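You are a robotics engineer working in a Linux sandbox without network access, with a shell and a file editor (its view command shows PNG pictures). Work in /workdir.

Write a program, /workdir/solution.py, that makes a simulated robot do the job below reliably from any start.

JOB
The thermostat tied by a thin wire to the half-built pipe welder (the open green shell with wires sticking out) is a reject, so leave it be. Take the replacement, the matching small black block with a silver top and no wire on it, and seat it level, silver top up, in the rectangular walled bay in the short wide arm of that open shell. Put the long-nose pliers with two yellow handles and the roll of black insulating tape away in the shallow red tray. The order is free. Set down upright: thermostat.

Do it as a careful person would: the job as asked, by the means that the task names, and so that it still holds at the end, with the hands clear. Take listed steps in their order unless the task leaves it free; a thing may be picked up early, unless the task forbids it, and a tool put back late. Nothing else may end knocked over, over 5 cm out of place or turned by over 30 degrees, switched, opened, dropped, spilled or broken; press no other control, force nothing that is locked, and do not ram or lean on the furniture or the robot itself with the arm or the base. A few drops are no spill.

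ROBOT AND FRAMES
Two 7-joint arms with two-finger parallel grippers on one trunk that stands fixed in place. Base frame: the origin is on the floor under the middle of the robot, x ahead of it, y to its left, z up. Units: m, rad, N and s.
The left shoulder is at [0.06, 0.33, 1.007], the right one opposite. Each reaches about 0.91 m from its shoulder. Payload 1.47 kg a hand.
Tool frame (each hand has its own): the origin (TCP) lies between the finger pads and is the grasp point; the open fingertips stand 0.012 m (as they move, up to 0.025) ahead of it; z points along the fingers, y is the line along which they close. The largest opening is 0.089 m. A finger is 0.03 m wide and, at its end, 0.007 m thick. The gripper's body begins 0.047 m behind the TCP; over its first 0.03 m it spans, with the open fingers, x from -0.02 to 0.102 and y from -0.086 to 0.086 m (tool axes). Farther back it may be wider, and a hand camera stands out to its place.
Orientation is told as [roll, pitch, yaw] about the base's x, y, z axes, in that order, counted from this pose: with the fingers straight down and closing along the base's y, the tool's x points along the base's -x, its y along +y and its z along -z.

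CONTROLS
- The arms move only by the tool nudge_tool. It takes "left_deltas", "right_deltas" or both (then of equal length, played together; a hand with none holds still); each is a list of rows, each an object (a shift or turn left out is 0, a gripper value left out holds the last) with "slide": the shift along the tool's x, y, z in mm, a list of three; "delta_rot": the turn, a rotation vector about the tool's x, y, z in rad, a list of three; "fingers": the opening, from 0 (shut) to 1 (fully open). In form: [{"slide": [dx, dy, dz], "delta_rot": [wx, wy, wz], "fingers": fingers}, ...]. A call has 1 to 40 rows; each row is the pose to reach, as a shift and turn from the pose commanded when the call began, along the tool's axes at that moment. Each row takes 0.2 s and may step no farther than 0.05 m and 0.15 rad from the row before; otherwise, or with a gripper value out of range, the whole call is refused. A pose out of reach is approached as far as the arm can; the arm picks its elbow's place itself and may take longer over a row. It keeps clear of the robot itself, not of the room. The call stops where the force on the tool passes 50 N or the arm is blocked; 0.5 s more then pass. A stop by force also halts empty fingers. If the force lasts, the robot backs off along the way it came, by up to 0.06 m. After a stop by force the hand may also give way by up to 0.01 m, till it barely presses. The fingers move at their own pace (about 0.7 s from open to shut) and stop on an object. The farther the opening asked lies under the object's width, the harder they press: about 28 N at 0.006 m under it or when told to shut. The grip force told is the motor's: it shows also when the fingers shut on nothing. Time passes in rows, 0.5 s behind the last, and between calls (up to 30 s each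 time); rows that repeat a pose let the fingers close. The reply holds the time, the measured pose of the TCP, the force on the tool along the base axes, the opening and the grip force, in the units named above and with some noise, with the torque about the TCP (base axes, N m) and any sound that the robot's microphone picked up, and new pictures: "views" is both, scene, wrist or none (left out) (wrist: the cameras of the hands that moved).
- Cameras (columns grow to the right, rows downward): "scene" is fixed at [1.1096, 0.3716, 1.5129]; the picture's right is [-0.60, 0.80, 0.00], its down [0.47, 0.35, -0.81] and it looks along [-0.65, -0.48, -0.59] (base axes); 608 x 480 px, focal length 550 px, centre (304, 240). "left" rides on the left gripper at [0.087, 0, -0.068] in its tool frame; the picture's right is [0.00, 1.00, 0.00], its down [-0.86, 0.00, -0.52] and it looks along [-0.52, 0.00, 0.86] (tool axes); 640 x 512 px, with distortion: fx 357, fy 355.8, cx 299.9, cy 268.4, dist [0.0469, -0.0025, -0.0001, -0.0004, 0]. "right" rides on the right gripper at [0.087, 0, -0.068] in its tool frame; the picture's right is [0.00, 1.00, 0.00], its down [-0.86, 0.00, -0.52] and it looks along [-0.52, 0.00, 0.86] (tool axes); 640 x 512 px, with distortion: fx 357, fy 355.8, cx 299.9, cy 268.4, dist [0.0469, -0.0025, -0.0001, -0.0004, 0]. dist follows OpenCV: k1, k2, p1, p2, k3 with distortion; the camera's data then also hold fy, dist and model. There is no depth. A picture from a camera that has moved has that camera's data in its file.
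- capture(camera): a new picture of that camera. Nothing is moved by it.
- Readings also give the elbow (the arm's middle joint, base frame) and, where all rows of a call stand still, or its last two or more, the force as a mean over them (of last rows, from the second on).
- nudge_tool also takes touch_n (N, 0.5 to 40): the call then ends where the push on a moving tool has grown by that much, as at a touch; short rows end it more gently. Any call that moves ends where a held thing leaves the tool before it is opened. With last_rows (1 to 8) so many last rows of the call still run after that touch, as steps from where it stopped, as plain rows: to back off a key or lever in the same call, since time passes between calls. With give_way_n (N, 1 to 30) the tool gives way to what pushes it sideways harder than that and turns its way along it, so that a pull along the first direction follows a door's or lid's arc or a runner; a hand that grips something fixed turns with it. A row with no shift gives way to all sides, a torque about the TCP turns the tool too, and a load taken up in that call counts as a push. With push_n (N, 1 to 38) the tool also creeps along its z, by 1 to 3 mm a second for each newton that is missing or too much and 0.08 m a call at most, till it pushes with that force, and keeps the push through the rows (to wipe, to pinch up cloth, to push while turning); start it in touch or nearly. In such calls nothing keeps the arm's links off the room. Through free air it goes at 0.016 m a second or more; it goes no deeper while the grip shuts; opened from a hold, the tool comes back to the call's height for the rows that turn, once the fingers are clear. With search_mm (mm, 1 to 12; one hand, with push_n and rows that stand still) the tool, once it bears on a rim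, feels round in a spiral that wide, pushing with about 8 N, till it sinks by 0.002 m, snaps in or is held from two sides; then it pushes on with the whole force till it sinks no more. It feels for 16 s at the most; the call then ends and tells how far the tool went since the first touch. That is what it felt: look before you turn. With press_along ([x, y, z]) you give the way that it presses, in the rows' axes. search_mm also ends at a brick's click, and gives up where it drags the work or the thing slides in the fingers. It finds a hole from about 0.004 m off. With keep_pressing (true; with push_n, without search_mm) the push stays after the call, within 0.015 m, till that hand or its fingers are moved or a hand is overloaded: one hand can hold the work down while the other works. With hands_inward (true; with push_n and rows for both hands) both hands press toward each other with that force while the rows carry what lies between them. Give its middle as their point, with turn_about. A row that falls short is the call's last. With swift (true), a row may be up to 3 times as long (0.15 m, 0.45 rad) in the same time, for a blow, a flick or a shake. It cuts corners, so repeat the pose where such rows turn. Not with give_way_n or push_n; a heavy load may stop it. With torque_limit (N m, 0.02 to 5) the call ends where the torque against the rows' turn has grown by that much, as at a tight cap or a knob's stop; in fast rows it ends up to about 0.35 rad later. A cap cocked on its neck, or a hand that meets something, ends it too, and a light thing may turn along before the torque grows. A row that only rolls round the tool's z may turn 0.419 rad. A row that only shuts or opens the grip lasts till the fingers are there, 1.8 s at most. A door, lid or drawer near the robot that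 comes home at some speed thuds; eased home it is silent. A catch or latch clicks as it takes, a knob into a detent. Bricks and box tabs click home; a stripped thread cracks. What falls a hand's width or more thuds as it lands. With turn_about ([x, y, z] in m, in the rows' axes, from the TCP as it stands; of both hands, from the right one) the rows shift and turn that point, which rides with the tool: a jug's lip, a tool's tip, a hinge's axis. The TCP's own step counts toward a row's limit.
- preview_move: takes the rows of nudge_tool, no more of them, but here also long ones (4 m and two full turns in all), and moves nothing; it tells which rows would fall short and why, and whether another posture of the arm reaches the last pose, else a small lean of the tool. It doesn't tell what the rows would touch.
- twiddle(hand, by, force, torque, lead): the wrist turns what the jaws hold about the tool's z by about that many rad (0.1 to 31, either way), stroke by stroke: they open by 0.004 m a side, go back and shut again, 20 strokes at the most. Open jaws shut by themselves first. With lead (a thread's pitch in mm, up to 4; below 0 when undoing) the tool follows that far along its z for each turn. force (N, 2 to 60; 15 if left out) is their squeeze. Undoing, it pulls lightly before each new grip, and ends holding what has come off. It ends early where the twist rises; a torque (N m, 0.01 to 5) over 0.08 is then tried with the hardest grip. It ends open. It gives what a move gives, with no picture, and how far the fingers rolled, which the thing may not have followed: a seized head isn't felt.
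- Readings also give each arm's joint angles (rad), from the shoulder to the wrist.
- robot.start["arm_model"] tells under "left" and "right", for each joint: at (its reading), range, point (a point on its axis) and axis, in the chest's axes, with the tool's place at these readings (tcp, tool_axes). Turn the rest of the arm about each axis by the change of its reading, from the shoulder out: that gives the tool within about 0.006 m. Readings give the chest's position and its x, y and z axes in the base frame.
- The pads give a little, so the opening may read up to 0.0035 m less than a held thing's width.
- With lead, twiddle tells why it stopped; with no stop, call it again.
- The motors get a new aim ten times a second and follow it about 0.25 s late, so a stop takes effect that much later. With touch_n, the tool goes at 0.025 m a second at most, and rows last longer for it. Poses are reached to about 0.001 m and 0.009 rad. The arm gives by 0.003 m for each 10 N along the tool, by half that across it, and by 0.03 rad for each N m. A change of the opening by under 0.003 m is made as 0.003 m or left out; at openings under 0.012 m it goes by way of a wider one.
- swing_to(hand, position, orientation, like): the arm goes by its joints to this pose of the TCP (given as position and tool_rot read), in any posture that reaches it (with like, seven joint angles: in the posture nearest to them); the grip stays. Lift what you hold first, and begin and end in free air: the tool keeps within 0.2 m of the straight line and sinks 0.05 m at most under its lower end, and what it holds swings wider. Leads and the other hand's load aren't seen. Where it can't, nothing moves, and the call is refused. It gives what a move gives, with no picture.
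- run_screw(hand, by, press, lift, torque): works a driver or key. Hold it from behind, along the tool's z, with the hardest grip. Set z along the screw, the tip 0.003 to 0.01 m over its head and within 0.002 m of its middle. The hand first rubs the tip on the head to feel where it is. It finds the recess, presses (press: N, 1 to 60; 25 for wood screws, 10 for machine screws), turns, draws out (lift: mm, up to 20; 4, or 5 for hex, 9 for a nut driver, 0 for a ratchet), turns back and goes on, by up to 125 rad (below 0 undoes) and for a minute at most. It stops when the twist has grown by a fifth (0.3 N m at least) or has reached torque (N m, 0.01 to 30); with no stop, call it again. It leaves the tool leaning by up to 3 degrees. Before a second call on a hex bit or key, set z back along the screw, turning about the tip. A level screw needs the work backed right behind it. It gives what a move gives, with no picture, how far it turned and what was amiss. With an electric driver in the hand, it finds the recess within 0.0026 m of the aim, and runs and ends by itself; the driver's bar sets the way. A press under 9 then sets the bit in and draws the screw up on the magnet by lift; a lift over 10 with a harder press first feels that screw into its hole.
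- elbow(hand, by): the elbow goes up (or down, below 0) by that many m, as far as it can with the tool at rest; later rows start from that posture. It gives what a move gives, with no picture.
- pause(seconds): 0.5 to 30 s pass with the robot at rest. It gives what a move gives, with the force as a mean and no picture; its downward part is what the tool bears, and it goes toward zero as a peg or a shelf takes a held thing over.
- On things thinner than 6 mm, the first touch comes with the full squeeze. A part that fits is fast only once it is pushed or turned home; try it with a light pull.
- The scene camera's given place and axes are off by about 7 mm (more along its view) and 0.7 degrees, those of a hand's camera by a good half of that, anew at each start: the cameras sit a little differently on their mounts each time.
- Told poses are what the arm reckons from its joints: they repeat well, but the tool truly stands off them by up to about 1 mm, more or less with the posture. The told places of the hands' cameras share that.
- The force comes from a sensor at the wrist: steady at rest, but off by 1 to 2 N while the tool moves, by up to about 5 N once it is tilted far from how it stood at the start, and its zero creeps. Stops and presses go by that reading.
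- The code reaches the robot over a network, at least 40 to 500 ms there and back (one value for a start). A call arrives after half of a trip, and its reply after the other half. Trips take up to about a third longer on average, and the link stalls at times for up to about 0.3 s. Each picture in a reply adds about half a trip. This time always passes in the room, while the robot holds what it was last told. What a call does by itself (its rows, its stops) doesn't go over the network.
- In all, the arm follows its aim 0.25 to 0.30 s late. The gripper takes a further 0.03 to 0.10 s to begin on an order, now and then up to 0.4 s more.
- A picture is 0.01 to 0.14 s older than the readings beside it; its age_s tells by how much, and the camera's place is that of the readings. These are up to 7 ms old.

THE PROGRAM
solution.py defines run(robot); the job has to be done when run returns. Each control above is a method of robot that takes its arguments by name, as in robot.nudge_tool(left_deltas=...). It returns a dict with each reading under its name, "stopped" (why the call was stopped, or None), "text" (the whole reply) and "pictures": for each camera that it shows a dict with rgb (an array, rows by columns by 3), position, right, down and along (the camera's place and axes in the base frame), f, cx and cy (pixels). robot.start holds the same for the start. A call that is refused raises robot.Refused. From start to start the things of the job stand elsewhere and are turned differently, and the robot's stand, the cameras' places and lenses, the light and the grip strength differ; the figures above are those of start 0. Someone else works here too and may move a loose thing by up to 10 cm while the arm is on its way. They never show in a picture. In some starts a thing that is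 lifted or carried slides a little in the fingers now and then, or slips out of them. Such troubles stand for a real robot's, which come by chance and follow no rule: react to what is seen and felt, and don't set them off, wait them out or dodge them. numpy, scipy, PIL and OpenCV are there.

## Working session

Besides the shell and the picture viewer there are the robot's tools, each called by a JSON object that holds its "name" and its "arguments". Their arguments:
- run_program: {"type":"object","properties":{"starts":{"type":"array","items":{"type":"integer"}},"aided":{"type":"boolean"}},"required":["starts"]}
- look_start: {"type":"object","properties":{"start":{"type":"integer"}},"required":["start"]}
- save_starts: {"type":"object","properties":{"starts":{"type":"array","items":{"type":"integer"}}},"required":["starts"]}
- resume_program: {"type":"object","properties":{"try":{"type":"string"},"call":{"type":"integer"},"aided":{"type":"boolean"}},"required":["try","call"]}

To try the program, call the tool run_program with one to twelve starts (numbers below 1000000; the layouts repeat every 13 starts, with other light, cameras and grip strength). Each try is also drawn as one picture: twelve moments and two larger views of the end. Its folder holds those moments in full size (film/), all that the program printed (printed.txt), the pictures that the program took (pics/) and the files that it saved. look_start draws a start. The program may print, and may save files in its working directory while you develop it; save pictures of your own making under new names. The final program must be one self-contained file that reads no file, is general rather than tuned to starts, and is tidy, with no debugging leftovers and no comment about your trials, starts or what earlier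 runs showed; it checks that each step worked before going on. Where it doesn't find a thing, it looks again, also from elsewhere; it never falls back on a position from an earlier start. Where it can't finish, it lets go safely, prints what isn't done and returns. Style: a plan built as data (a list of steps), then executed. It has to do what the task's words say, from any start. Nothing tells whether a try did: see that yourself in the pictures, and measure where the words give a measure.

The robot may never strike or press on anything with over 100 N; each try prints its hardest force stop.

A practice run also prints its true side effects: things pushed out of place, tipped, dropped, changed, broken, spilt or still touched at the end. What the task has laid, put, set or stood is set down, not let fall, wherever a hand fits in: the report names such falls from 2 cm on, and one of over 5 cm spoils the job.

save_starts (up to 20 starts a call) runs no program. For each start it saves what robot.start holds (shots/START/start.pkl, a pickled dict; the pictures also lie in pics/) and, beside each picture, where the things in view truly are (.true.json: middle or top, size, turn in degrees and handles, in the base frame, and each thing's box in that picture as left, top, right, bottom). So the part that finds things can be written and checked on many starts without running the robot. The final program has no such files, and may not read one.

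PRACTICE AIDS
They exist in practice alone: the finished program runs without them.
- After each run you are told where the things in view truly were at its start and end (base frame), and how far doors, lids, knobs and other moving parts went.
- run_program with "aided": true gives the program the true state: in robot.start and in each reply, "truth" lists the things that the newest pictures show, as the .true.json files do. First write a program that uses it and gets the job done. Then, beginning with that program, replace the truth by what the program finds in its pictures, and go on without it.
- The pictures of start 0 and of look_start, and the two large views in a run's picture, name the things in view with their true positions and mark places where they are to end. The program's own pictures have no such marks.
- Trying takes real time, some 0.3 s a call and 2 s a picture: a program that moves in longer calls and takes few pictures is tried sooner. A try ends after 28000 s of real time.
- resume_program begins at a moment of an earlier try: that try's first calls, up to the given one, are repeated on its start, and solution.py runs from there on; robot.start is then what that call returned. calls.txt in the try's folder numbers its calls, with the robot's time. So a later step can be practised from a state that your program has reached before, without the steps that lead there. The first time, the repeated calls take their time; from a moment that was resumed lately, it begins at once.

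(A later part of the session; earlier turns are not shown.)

```bash
cd /workdir && ls && wc -l src/*.py && cat build.sh && cat src/10_geometry.py src/20_views.py
```

```text
__pycache__
build.sh
pics
runs
shots
solution.py
src
start0
tools
view
   91 src/10_geometry.py
  210 src/20_views.py
  255 src/30_things.py
   27 src/40_calibration.py
  134 src/50_hand.py
  275 src/60_planning.py
  293 src/70_job.py
 1285 total
#!/bin/sh
cd /workdir
if [ "$1" = final ]; then cat src/*.py > solution.py; else cat src/*.py tools/tail.py > solution.py; fi
python -m py_compile solution.py && wc -l solution.py
"""Seat the spare thermostat in the pipe welder's bay; put pliers and tape in the red tray.

Things are found by matching their shapes in the hand cameras' pictures. Grasps and places
are chosen by checking the gripper's shape and the arm's reach against what was seen.
Lengths are in m and angles in rad; a pose is a 4 x 4 matrix in the base frame.
"""
from dataclasses import dataclass
from itertools import product

import cv2
import numpy as np
from scipy.spatial.transform import Rotation

MM = 0.001
BENCH = 0.800                               # height of the bench top
UP = np.array([0.0, 0.0, 1.0])


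class Trouble(Exception):
    """A step did not work; the text says why."""


# ---------------------------------------------------------------- poses

def turn(vector):
    return Rotation.from_rotvec(vector).as_matrix()


def pose(position=(0, 0, 0), rotation=None):
    matrix = np.eye(4)
    matrix[:3, 3] = position
    if rotation is not None:
        matrix[:3, :3] = rotation
    return matrix


def flat_pose(x, y, z, yaw):
    return pose((x, y, z), turn(yaw * UP))


def shifted(matrix, shift):
    return pose(matrix[:3, 3] + shift, matrix[:3, :3])


def moved(matrix, points):
    return np.asarray(points) @ matrix[:3, :3].T + matrix[:3, 3]


def inverse(matrix):
    return np.linalg.inv(matrix)


def nudged(matrix, change):
    """A pose shifted and turned about its own origin, along its own axes."""
    return matrix @ pose(change[:3], turn(change[3:]))


def difference(start, end):
    """The shift and turn that nudge one pose into the other."""
    offset = inverse(start) @ end
    return np.r_[offset[:3, 3], Rotation.from_matrix(offset[:3, :3]).as_rotvec()]


def heading(matrix):
    return np.arctan2(matrix[1, 0], matrix[0, 0])


def tilt(matrix):
    return np.arccos(np.clip(matrix[2, 2], -1, 1))


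def levelled(matrix):
    return flat_pose(*matrix[:3, 3], heading(matrix))


def apart(a, b):
    """Distance between two poses as seen from above."""
    return np.linalg.norm(a[:2, 3] - b[:2, 3])


def wrapped(angle, period=2 * np.pi):
    return (angle + period / 2) % period - period / 2


def unit(vectors):
    return vectors / (np.linalg.norm(vectors, axis=-1, keepdims=True) + 1e-12)


def bearing(angle):
    return np.array([np.cos(angle), np.sin(angle), 0.0])


# ---------------------------------------------------------------- pictures

FULL_OPENING = 0.0888
CAMERA_DIP = np.radians(31.2)
CAMERA_ON_TOOL = pose((0.087, 0, -0.068), np.array([
    [0, -np.cos(CAMERA_DIP), -np.sin(CAMERA_DIP)],
    [1, 0, 0],
    [0, -np.sin(CAMERA_DIP), np.cos(CAMERA_DIP)]]))


def fingertip(opening):
    """How far the fingertips stand ahead of the TCP; they ride on swinging links."""
    return np.sqrt(0.055 ** 2 - (opening / 2 - 0.009) ** 2) - 0.030


def sample(image, pixels):
    """A picture's values at a two-dimensional array of pixels."""
    pixels = np.nan_to_num(pixels).clip(-1e4, 1e4).astype(np.float32)
    return cv2.remap(image, pixels[..., 0], pixels[..., 1], cv2.INTER_LINEAR,
                     borderMode=cv2.BORDER_REPLICATE)


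def blur(image, sigma):
    return cv2.GaussianBlur(image, (0, 0), sigma)


def ramp(values, zero, one):
    return np.clip((values - zero) / (one - zero), 0, 1)


class View:
    """A hand camera's picture, taken with the tool at `tool`; `mount` is the camera's pose on the tool."""

    def __init__(self, picture, tool, mount=CAMERA_ON_TOOL, opening=None, bench_rgb=None):
        self.rgb = picture["rgb"].astype(np.float32)
        self.focal = np.array([picture["f"], picture.get("fy", picture["f"])])
        self.centre = np.array([picture["cx"], picture["cy"]])
        self.radial = np.array(picture.get("dist", (0, 0)))[:2]
        self.tool, self.opening, self.camera = tool, opening, tool @ mount
        self.eye = self.camera[:3, 3]
        self.frame = np.zeros(self.rgb.shape[:2], np.float32)
        self.frame[3:-3, 3:-3] = 1
        self.clear = self.frame.copy()
        if opening is not None:
            self.mask_fingers()
        self.bench_rgb = self.commonest_colour() if bench_rgb is None else bench_rgb
        self.colours = {}

    def commonest_colour(self):
        """The bench's colour: the median of the dull pixels over the work area."""
        points = np.mgrid[0.6:0.95:0.005, -0.45:0.3:0.005, BENCH:BENCH:1j].reshape(3, -1).T
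        colours = sample(self.rgb, self.pixels(points)[None])[0] + 8
        dull = self.shows(points) & (colours.max(axis=1) < 1.7 * colours.min(axis=1))
        return np.median(colours[dull] if dull.any() else colours, axis=0)

    def mask_fingers(self):
        tip, half = fingertip(self.opening), self.opening / 2
        for side in (1, -1):
            corners = [(x, side * (half + y), tip + z) for x in (-0.016, 0.016) for y, z in
                       ((0, 0), (0.008, 0), (0.014, -0.008), (0.024, -0.05), (-0.004, -0.06))]
            self.hide(moved(self.tool, corners))

    def hide(self, points):
        """Leave out the part of the picture that lies behind these points."""
        cv2.fillConvexPoly(self.clear, cv2.convexHull(self.pixels(points).astype(np.int32)), 0)

    def pixels(self, points):
        local = (np.asarray(points) - self.eye) @ self.camera[:3, :3]
        ray = local[..., :2] / np.maximum(local[..., 2:], 1e-3)
        square = np.minimum(np.sum(ray * ray, axis=-1, keepdims=True), 4.0)
        return self.centre + self.focal * ray * (1 + square * (self.radial[0] + square * self.radial[1]))

    def shows(self, points):
        return sample(self.clear, self.pixels(points).reshape(1, -1, 2))[0] > 0.99

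    def scale(self, point):
        """Pixels per mm at a point."""
        return self.focal[0] * MM / max((point - self.eye) @ self.camera[:3, 2], 0.03)

    def channel(self, name):
        """A mix of the picture's colours in which one material stands out bright."""
        red, green, blue = cv2.split(self.rgb)
        return {"grey": lambda: (red + green + blue) / 3,
                "steel": lambda: 2 * blue - np.maximum(red, green),
                "green": lambda: green - 0.5 * np.maximum(red, blue),
                "yellow": lambda: np.minimum(red, green) - blue,
                "red": lambda: 200 * (red - green) / (red + green + 30)}[name]()

    def colour(self, name):
        """How much each pixel looks like a material, from 0 to 1; "not ..." gives the rest."""
        if name.startswith("not "):
            return 1 - self.colour(name[4:])
        if name not in self.colours:
            red, green, blue = cv2.split(np.log((blur(self.rgb, 0.7) + 8) / self.bench_rgb))
            rosy, cool, light = red - green, blue - (red + green) / 2, (red + green + blue) / 3
            self.colours[name] = {
                "red": lambda: ramp(rosy, 0.25, 0.45) * ramp(blue - green, -0.4, -0.2),
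                "yellow": lambda: ramp(cool, -0.3, -0.55) * ramp(np.abs(rosy), 0.45, 0.3),
                "green": lambda: ramp(rosy, -0.4, -0.7) * ramp(blue - green, -0.25, -0.45),
                "steel": lambda: ramp(cool, 0.04, 0.11) * ramp(light, -0.6, -0.3) * ramp(np.abs(rosy), 0.4, 0.25),
                "black": lambda: ramp(cool, 0.04, 0.12) * ramp(light, 0.5, 0.25),
                "card": lambda: ramp(light, -0.25, 0.05) * ramp(np.abs(cool + 0.07), 0.2, 0.12),
                "bench": lambda: ramp(np.abs(cool + 0.1), 0.26, 0.18) * ramp(np.abs(light + 0.1), 0.6, 0.4)
                * ramp(np.abs(rosy), 0.35, 0.2)}[name]()
        return self.colours[name]


# ---------------------------------------------------------------- fitting outlines to a picture

RISE, FALL, STEP, RIDGE = range(4)          # what the picture does across a line, going outward


def line(start, end, outward, kind, spacing=1.5):
    """Samples along a straight edge given in mm: rows of point, tangent, outward, kind."""
    start, end = np.array(start, float), np.array(end, float)
    count = max(2, int(np.linalg.norm(end - start) / spacing) + 1)
    rest = np.r_[unit(end - start), outward, kind]
    return np.c_[np.linspace(start, end, count) * MM, np.tile(rest, (count, 1))]


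def circle(x, y, z, radius, kind, count=16):
    angles = np.linspace(0, 2 * np.pi, count, endpoint=False)
    outward = np.c_[np.cos(angles), np.sin(angles), np.zeros(count)]
    return np.c_[(radius * outward + (x, y, z)) * MM, np.cross(UP, outward), outward, np.full(count, kind)]


def project_outline(view, outline, where):
    """Pixels of an outline's samples, with unit tangents and outward normals."""
    points = outline[:, :3]
    pixels = view.pixels(moved(where, points))
    tangent = unit(view.pixels(moved(where, points + 1e-4 * outline[:, 3:6])) - pixels)
    outward = view.pixels(moved(where, points + 1e-4 * outline[:, 6:9])) - pixels
    normal = tangent[:, ::-1] * (1, -1)
    return pixels, tangent, normal * np.sign(np.sum(normal * outward, axis=1, keepdims=True))


def edge_response(image, pixels, tangent, normal, kinds, reach, ridge):
    """How well each sample's kind of edge shows at each offset along its normal."""
    pad = int(round(2 * max(ridge, 1.0)))
    steps = np.arange(-2 * reach - pad, 2 * reach + pad + 1) / 2
    across = pixels[:, None] + steps[:, None] * normal[:, None]
    profile = sum(sample(image, across + k * tangent[:, None]) for k in (-1.2, 0, 1.2)) / 3
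    middle = np.arange(pad, len(steps) - pad)
    rise = profile[:, middle + 2] - profile[:, middle - 2]
    sides = profile[:, middle + pad], profile[:, middle - pad]
    crest = profile[:, middle] - 0.5 * (sides[0] + sides[1]) - 0.15 * np.abs(sides[0] - sides[1])
    response = np.choose(kinds[:, None], [rise, -rise, np.abs(rise), crest])
    return steps[middle], response


def find_edges(image, pixels, tangent, normal, kinds, reach, ridge):
    """Offset (px) of the best edge near each sample, and its strength."""
    steps, response = edge_response(image, pixels, tangent, normal, kinds, reach, ridge)
    best = np.argmax(response * np.exp(-0.5 * (steps / reach) ** 2), axis=1)
    rows, inner = np.arange(len(best)), best.clip(1, len(steps) - 2)
    before, peak, after = (response[rows, inner + k] for k in (-1, 0, 1))
    fraction = np.clip(0.5 * (before - after) / np.minimum(before - 2 * peak + after, -1e-6), -1, 1)
    return steps[inner] + 0.5 * fraction, np.where(best == inner, peak, 0)


def fit_outline(view, image, outline, start, prior, spread, reaches, contrast, ridge=2.0, seen=None, least=0.7):
    """Move an outline from `start` onto the picture's edges.

    `spread` says how far each of the six coordinates may stray from `prior`. Gives the pose
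    and the support: the share of the visible outline that lies on an edge of that contrast.
    No less than the share `least` of the outline counts as visible.
    """
    spread = np.array(spread, float)
    change = difference(prior, start) / spread
    seen, kinds, support = view.clear if seen is None else seen, outline[:, 9].astype(int), 0.0
    for reach in reaches:
        pixels, tangent, normal = project_outline(view, outline, nudged(prior, change * spread))
        offsets, strength = find_edges(image, pixels, tangent, normal, kinds, reach, ridge)
        visible = sample(seen, pixels[None])[0] > 0.99
        used = visible & (strength > contrast)
        points, normal = outline[used, :3], normal[used]
        targets = pixels[used] + offsets[used, None] * normal

        def misses(x):
            return np.sum((view.pixels(moved(nudged(prior, x * spread), points)) - targets) * normal, axis=1)

        for _ in range(5):
            miss = misses(change)
            slope = np.array([(misses(change + 0.01 * axis) - miss) / 0.01 for axis in np.eye(6)])
            weight = np.minimum(strength[used] / (3 * contrast), 1) / (1 + (miss / max(0.6, reach / 3)) ** 2)
            change = change - np.linalg.solve((slope * weight) @ slope.T + np.eye(6), slope @ (weight * miss) + change)
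        support = np.sum(np.abs(misses(change)) < 1.3) / max(visible.sum(), least * len(outline))
    return nudged(prior, change * spread), support


def best_pose(view, image, outline, poses, contrast, width, seen=None):
    """Of many poses, the one at which the outline shows best; `width` is that of its edges."""
    def picked(picture, across):
        points = outline[:, :3] + across * outline[:, 6:9]
        return sample(picture, view.pixels(points @ poses[:, :3, :3].transpose(0, 2, 1) + poses[:, None, :3, 3]))

    outer, inner = picked(image, width), picked(image, -width)
    crest = picked(image, 0) - np.maximum(outer, inner)
    response = np.choose(outline[None, :, 9].astype(int), [outer - inner, inner - outer, np.abs(outer - inner), crest])
    return poses[np.argmax(np.sum(np.tanh(response / contrast) * picked(view.clear if seen is None else seen, 0), axis=1))]


def poses_around(where, spans, step, turns=((0, 0, 0),)):
    """A pose shifted over a grid along its own axes, with each of the turns."""
    ticks = [np.arange(-round(span / step), round(span / step) + 1) * step for span in spans]
    shifts = np.stack(np.meshgrid(*ticks), axis=-1).reshape(-1, 3)
    poses = np.tile(np.eye(4), (len(turns), len(shifts), 1, 1))
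    poses[..., :3, :3], poses[..., :3, 3] = turn(np.array(turns, float))[:, None], shifts
    return where @ poses.reshape(-1, 4, 4)
```

```bash
cd /workdir && cat src/30_things.py src/40_calibration.py
```

```text
# ---------------------------------------------------------------- the things (sizes in mm)

def box_outline(eye, half_x, half_y, low, top, corner, spacing):
    """The silhouette of a box from `eye`: the lower edge of the sides that face it."""
    edges = []
    for outward, depth, span in (((1, 0), half_x, half_y), ((0, 1), half_y, half_x)):
        for normal in (np.array(outward), -np.array(outward)):
            along = normal[::-1] * (span - corner)
            height = low if normal @ eye[:2] > depth else top
            edges.append(line((*(normal * depth - along), height), (*(normal * depth + along), height),
                              (*normal, 0), FALL, spacing))
    return np.vstack(edges)


def block(from_x, to_x, from_y, to_y):
    return [(from_x, from_y), (to_x, from_y), (to_x, to_y), (from_x, to_y), (from_x, from_y)]


def rectangle(half_x, half_y):
    return block(-half_x, half_x, -half_y, half_y)


def arc(radius, start=0.0, end=2 * np.pi):
    return [radius * bearing(angle)[:2] for angle in np.linspace(start, end, 25)]


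def mirrored(points):
    return [(x, -y) for x, y in points]


def flat(polyline, height=0):
    """A polyline in mm as points in m."""
    return np.c_[polyline, np.full(len(polyline), height)] * MM


def spaced(polyline, count):
    """Evenly spaced points along a polyline."""
    way = np.r_[0, np.cumsum(np.linalg.norm(np.diff(polyline, axis=0), axis=1))]
    stops = (np.arange(count) + 0.5) / count * way[-1]
    return np.array([np.interp(stops, way, column) for column in np.transpose(polyline)]).T


def thermostat_outline(eye):
    return np.vstack([box_outline(eye, 14.4, 11.3, 14.5, 17, 1.0, 1.2), circle(0, 0, 30, 2.4, STEP, 12)])


HELD_THERMOSTAT = np.vstack([
    line((14.2, -10, 16.8), (14.2, 10, 16.8), (1, 0, 0), RIDGE), circle(0, 0, 30.7, 2.5, FALL, 24),
    *[line((-14.4, side * 4, 17), (-14.4, side * 10, 17), (-1, 0, 0), STEP) for side in (1, -1)],
    *[line((-13, side * 11.3, 17), (13, side * 11.3, 17), (0, side, 0), FALL) for side in (1, -1)]])


def shell_outline(_):
    """Rims, ribs and bosses of the open shell; the origin lies under the middle of the bay."""
    along_x = [line((start, y, 21.8), (end, y, 21.8), (0, 1, 0), RIDGE)
               for start, end, y in ((-38, 3, 20.05), (-38, 7, -20.05))]
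    along_y = [line((x, start, z), (x, end, z), (1, 0, 0), RIDGE) for x, start, end, z in (
        (-42.1, -10, 10, 21.8), (54.7, -17, -5, 21.8), (12.2, -30, -60, 21.5), (44, -30, -60, 21.5),
        (13.7, -8, 12, 10.4), (-13.7, -8, 12, 10.4))]
    bosses = [circle(x, y, 21.3, 2.3, RIDGE, 10) for x, y in ((-36.2, 14.4), (-37.1, -14.5), (49.6, 0.1))]
    return np.vstack(along_x + along_y + bosses)


HANDLE = [(-28, 9.3), (-40, 12.5), (-50, 14.2), (-60, 15.3), (-70, 15.7), (-80, 15.6), (-90, 15), (-102, 13.5)]
PLIERS_SIDE = [(-108, 13), (-100, 18), (-90, 21.5), (-70, 23.5), (-50, 20.5), (-30, 14), (-22, 14), (-20, 9.5),
               (-3, 8.7), (20, 6), (60, 1.5)]
PLIERS_EDGE = PLIERS_SIDE + mirrored(PLIERS_SIDE)[::-1]


def pliers_outline(_, squeeze=0.0):
    """The yellow of the handles, each turned inward by `squeeze`; the origin lies under the pivot."""
    outer = [(-40, 16.6, 9.5), (-60, 18.7, 9.5), (-72, 19, 9.5), (-82, 18.5, 9.5), (-92, 17, 9), (-106, 13.5, 7)]
    inner = [(-29, 5.6, 7), (-40, 9, 7), (-50, 11.2, 7), (-62, 12.4, 7), (-72, 12.4, 7), (-82, 11.5, 7)]
    edges = np.vstack([line(a, b, (0, outward, 0), FALL, 3.5)[:-1]
                       for path, outward in ((outer, 1), (inner, -1)) for a, b in zip(path, path[1:])]
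                      + [line((-21.3, 5, 9), (-21.3, 11, 9), (1, 0, 0), FALL, 1.0),
                         line((-28, 13, 6), (-35, 16.2, 6), (0, 1, 0), FALL, 2.0)])
    edges[:, :9] = (edges[:, :9].reshape(-1, 3) @ turn(squeeze * UP).T).reshape(-1, 9)
    return np.vstack([edges, edges * ([1, -1, 1] * 3 + [1])])


def tape_outline(_):
    return circle(0, 0, 19, 19, RIDGE, 48)


def tray_outline(eye):
    return box_outline(eye, 65.8, 85.9, 1, 29, 8, 4.0)


@dataclass(eq=False)
class Kind:
    """How a thing looks, and what room it takes."""
    name: str
    period: float           # turn after which it looks the same; 0 for a round thing
    patches: list           # (colour, polyline) that make up its top view
    level: float            # height of that top view
    cell: float             # and its grain
    slack: tuple            # how far a match of the top view may be off: mm, rad
    outline: object         # eye -> edges for the fine fit
    channel: str            # in which channel those edges show
    contrast: float         # how strongly at least
    blend: float            # and over what width
    loose: tuple            # how far it may stand off the bench: m, rad
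    solids: list            # (polygon, height)
    held: object = None     # its edges as they show between the fingers


THERMOSTAT = Kind(
    name="thermostat", period=np.pi, level=17, cell=2.0, slack=(5, 1.5),
    patches=[("steel", rectangle(11, 8)), ("not steel", rectangle(20, 17)[:3]), ("not steel", rectangle(20, 17)[2:])],
    outline=thermostat_outline, channel="steel", contrast=8, blend=1.5, loose=(0.0005, 0.005),
    solids=[(rectangle(16.5, 11.3), 17), (arc(5), 30)], held=HELD_THERMOSTAT)
SHELL = Kind(
    name="shell", period=2 * np.pi, level=20, cell=4.0, slack=(16, 0.15),
    patches=[("green", [(-5, -14), (-36, -14), (-36, 26), (-5, 26)]), ("green", [(20, -30), (22, -135)]),
             ("green", [(38, -30), (36, -135)]), ("not green", [(-38, -33), (0, -33), (2, -130)]),
             ("not green", [(68, 20), (68, -33), (56, -130)]), ("not green", [(-54, -18), (-54, 25)]),
             ("not green", [(15, 42), (50, 42)])],
    outline=shell_outline, channel="green", contrast=4, blend=1.8, loose=(0.0005, 0.003),
    solids=[(block(-43, 11, -21, -19.3), 22), (block(-43, 5, 19.3, 38), 22), (block(-43, -41, -21, 21), 22),
            (block(11, 45, -150, -19.3), 26), (block(36, 57, -20, 20), 26), (block(3, 60, 23, 125), 42)])
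PLIERS = Kind(
    name="pliers", period=2 * np.pi, level=8, cell=2.5, slack=(10, 0.06),
    patches=[("yellow", HANDLE), ("yellow", mirrored(HANDLE)), ("not yellow", [(-45, 0), (-105, 0)]),
             ("not yellow", [(-15, 8), (10, 8), (10, -8), (-15, -8)]), ("steel", [(0, 0), (35, 0)])],
    outline=pliers_outline, channel="yellow", contrast=15, blend=3.0, loose=(0.0005, 0.008),
    solids=[(PLIERS_EDGE, 11)], held=pliers_outline(None, 0.122) + 0.002 * np.eye(10)[0])
TAPE = Kind(
    name="tape", period=0.0, level=19, cell=1.5, slack=(4, 0.0),
    patches=[(colour, arc(radius, k * np.pi / 2, (k + 1) * np.pi / 2))
             for k in range(4) for colour, radius in (("card", 19), ("black", 26))],
    outline=tape_outline, channel="grey", contrast=15, blend=3.0, loose=(0.001, 0.05),
    solids=[(arc(31), 19)], held=tape_outline(None))
TRAY = Kind(
    name="tray", period=np.pi, level=30, cell=4.0, slack=(10, 0.12),
    patches=[(colour, rectangle(65 + grow, 85 + grow)[k:k + 2])
             for k in range(4) for colour, grow in (("red", -8), ("not red", 14))],
    outline=tray_outline, channel="red", contrast=12, blend=4.0, loose=(0.004, 0.04),
    solids=[(wall, 30) for side in (1, -1)
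            for wall in (block(62 * side, 65 * side, -85, 85), block(-65, 65, 82 * side, 85 * side))])


# ---------------------------------------------------------------- finding things in a picture

class Grid:
    """A square raster over the bench."""

    def __init__(self, centre, half, cell):
        self.cell, self.count = cell, 2 * int(np.ceil(half / cell)) + 1
        self.corner = np.asarray(centre[:2]) - cell * (self.count // 2)

    def blank(self):
        return np.zeros((self.count, self.count), np.float32)

    def points(self, height):
        x, y = np.meshgrid(*(self.corner[:, None] + self.cell * np.arange(self.count)))
        return np.stack([x, y, np.full(x.shape, height)], axis=-1)

    def cells(self, points):
        return (points[..., :2] - self.corner) / self.cell

    def drawn(self, corners):
        """A polygon as a mask."""
        return cv2.fillPoly(self.blank(), [np.round(16 * self.cells(corners)).astype(np.int32)], 1, shift=4)


@dataclass(eq=False)
class Sighting:
    pose: np.ndarray
    likeness: float         # how well the colours match, 0 to 1
    support: float          # share of the outline that lies on edges

    @property
    def quality(self):
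        return self.likeness * self.support


def likely_places(view, kind, centre, radius, count):
    """The best matches of a thing's top view within `radius`: pairs of pose and likeness."""
    patches = [(colour, spaced(polyline, 10) / kind.cell) for colour, polyline in kind.patches]
    rim = int(max(np.linalg.norm(spots, axis=1).max() for _, spots in patches)) + 1
    grid = Grid(centre, radius + rim * kind.cell * MM, kind.cell * MM)
    points = grid.points(BENCH + kind.level * MM)
    pixels, size = view.pixels(points), grid.count - 2 * rim
    clear = sample(view.clear, pixels)
    maps = {colour: blur(clear * sample(view.colour(colour), pixels) + (1 - clear) * (0.7 if "not" in colour else 0.3), 0.5)
            for colour, _ in patches}
    yaws = np.linspace(0, kind.period, max(1, round(kind.period * rim / 2.5)), endpoint=False)
    scores = np.ones((len(yaws), size, size), np.float32)
    for score, yaw in zip(scores, yaws):
        for colour, spots in patches:
            offsets = np.round(spots @ turn(yaw * UP)[:2, :2].T).astype(int) + rim
            score *= sum(maps[colour][y:y + size, x:x + size] for x, y in offsets) / len(offsets)
    points = points[rim:-rim, rim:-rim]
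    best = scores.max(axis=0) ** (1 / len(patches)) * (np.linalg.norm(points[..., :2] - centre[:2], axis=-1) <= radius)
    places = []
    while len(places) < count and best.max() > max([0.45] + [likeness - 0.2 for _, likeness in places]):
        row, column = np.unravel_index(best.argmax(), best.shape)
        places.append((flat_pose(*points[row, column, :2], BENCH, yaws[scores[:, row, column].argmax()]), best[row, column]))
        cv2.circle(best, (int(column), int(row)), round(0.025 / grid.cell), 0, -1)
    return places


def fine_fit(view, kind, outline, start, prior, spread, **options):
    width = kind.blend * view.scale(start[:3, 3])
    reaches = np.round(np.geomspace(max(3, width), 2, 3)).astype(int)
    return fit_outline(view, view.channel(kind.channel), outline, start, prior, spread, reaches,
                       kind.contrast, max(1.5, width), **options)


def fit_thing(view, kind, start, slack=None, loose=None, least=0.7):
    """Fit a thing's outline near a pose in which it would rest; gives its pose and the support."""
    outline = kind.outline(moved(inverse(start), view.eye) / MM)
    (shift, swing), step = slack or kind.slack, min(kind.blend, 2.5) * 0.8 * MM
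    count = int(np.ceil(swing * np.linalg.norm(outline[:, :2], axis=1).max() / step)) if kind.period else 0
    turns = np.outer(np.arange(-count, count + 1) * swing / max(count, 1), UP)
    poses = poses_around(start, (shift * MM, shift * MM, 0), step, turns)
    start = best_pose(view, blur(view.channel(kind.channel), 1.0), outline[::2], poses, 3 * kind.contrast, kind.blend * MM)
    height, lean = loose or kind.loose
    spread = (0.01, 0.01, height, lean, lean, 0.2 if kind.period else 1e-4)
    return fine_fit(view, kind, kind.outline(moved(inverse(start), view.eye) / MM), start, start, spread, least=least)


def fit_held(view, kind, expected, pads):
    """Fit a thing in the fingers, which may have slid and turned about `pads` (in its own frame)."""
    outline, prior = kind.held - np.r_[pads, np.zeros(7)], expected @ pose(pads)
    poses = poses_around(prior, (0.012, 0, 0.007), 0.0012, np.outer(np.arange(-0.6, 0.61, 0.075), (0, 1, 0)))
    coarse = best_pose(view, blur(view.channel(kind.channel), 1.5), outline, poses, 3 * kind.contrast, kind.blend * MM, view.frame)
    fits = [fine_fit(view, kind, outline, start, prior, spread, seen=view.frame) for start, spread in (
        (prior, (0.001, 0.0005, 0.001, 0.005, 0.02, 0.01)), (coarse, (0.005, 0.001, 0.005, 0.01, 0.15, 0.03)))]
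    where, support = fits[1] if fits[1][1] > fits[0][1] + 0.1 else fits[0]
    return where @ pose(-pads), support


def sightings(view, kind, centre, radius, count=3, resting=lambda where: where, loose=None):
    """Everything like that thing within `radius` of `centre`, the best first."""
    found = []
    for start, likeness in likely_places(view, kind, np.asarray(centre), radius, count):
        where, support = fit_thing(view, kind, resting(start), loose=loose)
        found.append(Sighting(where, likeness, support))
    return sorted(found, key=lambda sighting: -sighting.quality)


def wire_strength(view, where):
    """How brightly the best thin line shows that leads away from a thermostat."""
    grey = np.log(view.channel("grey") + 8)
    ridges = blur(cv2.morphologyEx(grey, cv2.MORPH_TOPHAT, np.ones((5, 5), np.uint8)), 0.6)
    rays = np.array([bearing(angle) for angle in np.linspace(0, 2 * np.pi, 360, endpoint=False)])
    points = np.arange(0.022, 0.04, 0.0005)[:, None, None] * rays + 0.016 * UP
    best = np.full(len(rays), np.inf)
    for ring in sample(ridges, view.pixels(moved(where, points))):
        best = np.minimum(np.max([np.roll(best, step) for step in (-1, 0, 1)], axis=0), ring)
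    return best.max()


# ---------------------------------------------------------------- where a hand camera really sits

def finger_outline(opening):
    """The edges of both dark fingers as their own camera sees them, in the tool frame."""
    tip, half, edges = fingertip(opening) / MM, opening / 2 / MM, []
    for side in (1, -1):
        for start, end, outward, spacing in (
                ((16.0, 3, -3.0), (16.0, 5.5, -3.0), (0, 0, 1), 0.35),
                ((10, 0, -2.45), (-10, 0, -2.45), (0, -1, 0), 1.5),
                ((-14, 0, -6), (-14, 0, -28), (0, -1, 0), 1.5),
                ((16.6, 6.8, -3), (16.6, 6.8, -11), (0, 1, 0), 1.0),
                ((8.6, 13.8, -13), (8.6, 13.8, -30), (0, 1, 0), 1.5),
                ((8.6, 9, -9.8), (8.6, 10.5, -9.8), (0, 0, 1), 0.35)):
            ends = (np.array([start, end]) + (0, half, tip)) * (1, side, 1)
            edges.append(line(*ends, np.multiply(outward, (1, side, 1)), RISE, spacing))
    return np.vstack(edges)


def camera_mount(picture, opening):
    """The camera's pose on the tool, found from the fingers in its picture; and the fit's support."""
    view, outline = View(picture, np.eye(4), bench_rgb=np.ones(3)), finger_outline(opening)
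    image = view.channel("grey")
    start = best_pose(view, blur(image, 1.5), outline, poses_around(view.tool, (0.009,) * 3, 0.0012), 15, 0.0006)
    seeming, support = fit_outline(view, image, outline, start, view.tool, [0.007] * 3 + [0.008] * 3, (6, 4, 3, 2), 6)
    return inverse(seeming) @ CAMERA_ON_TOOL, support
```

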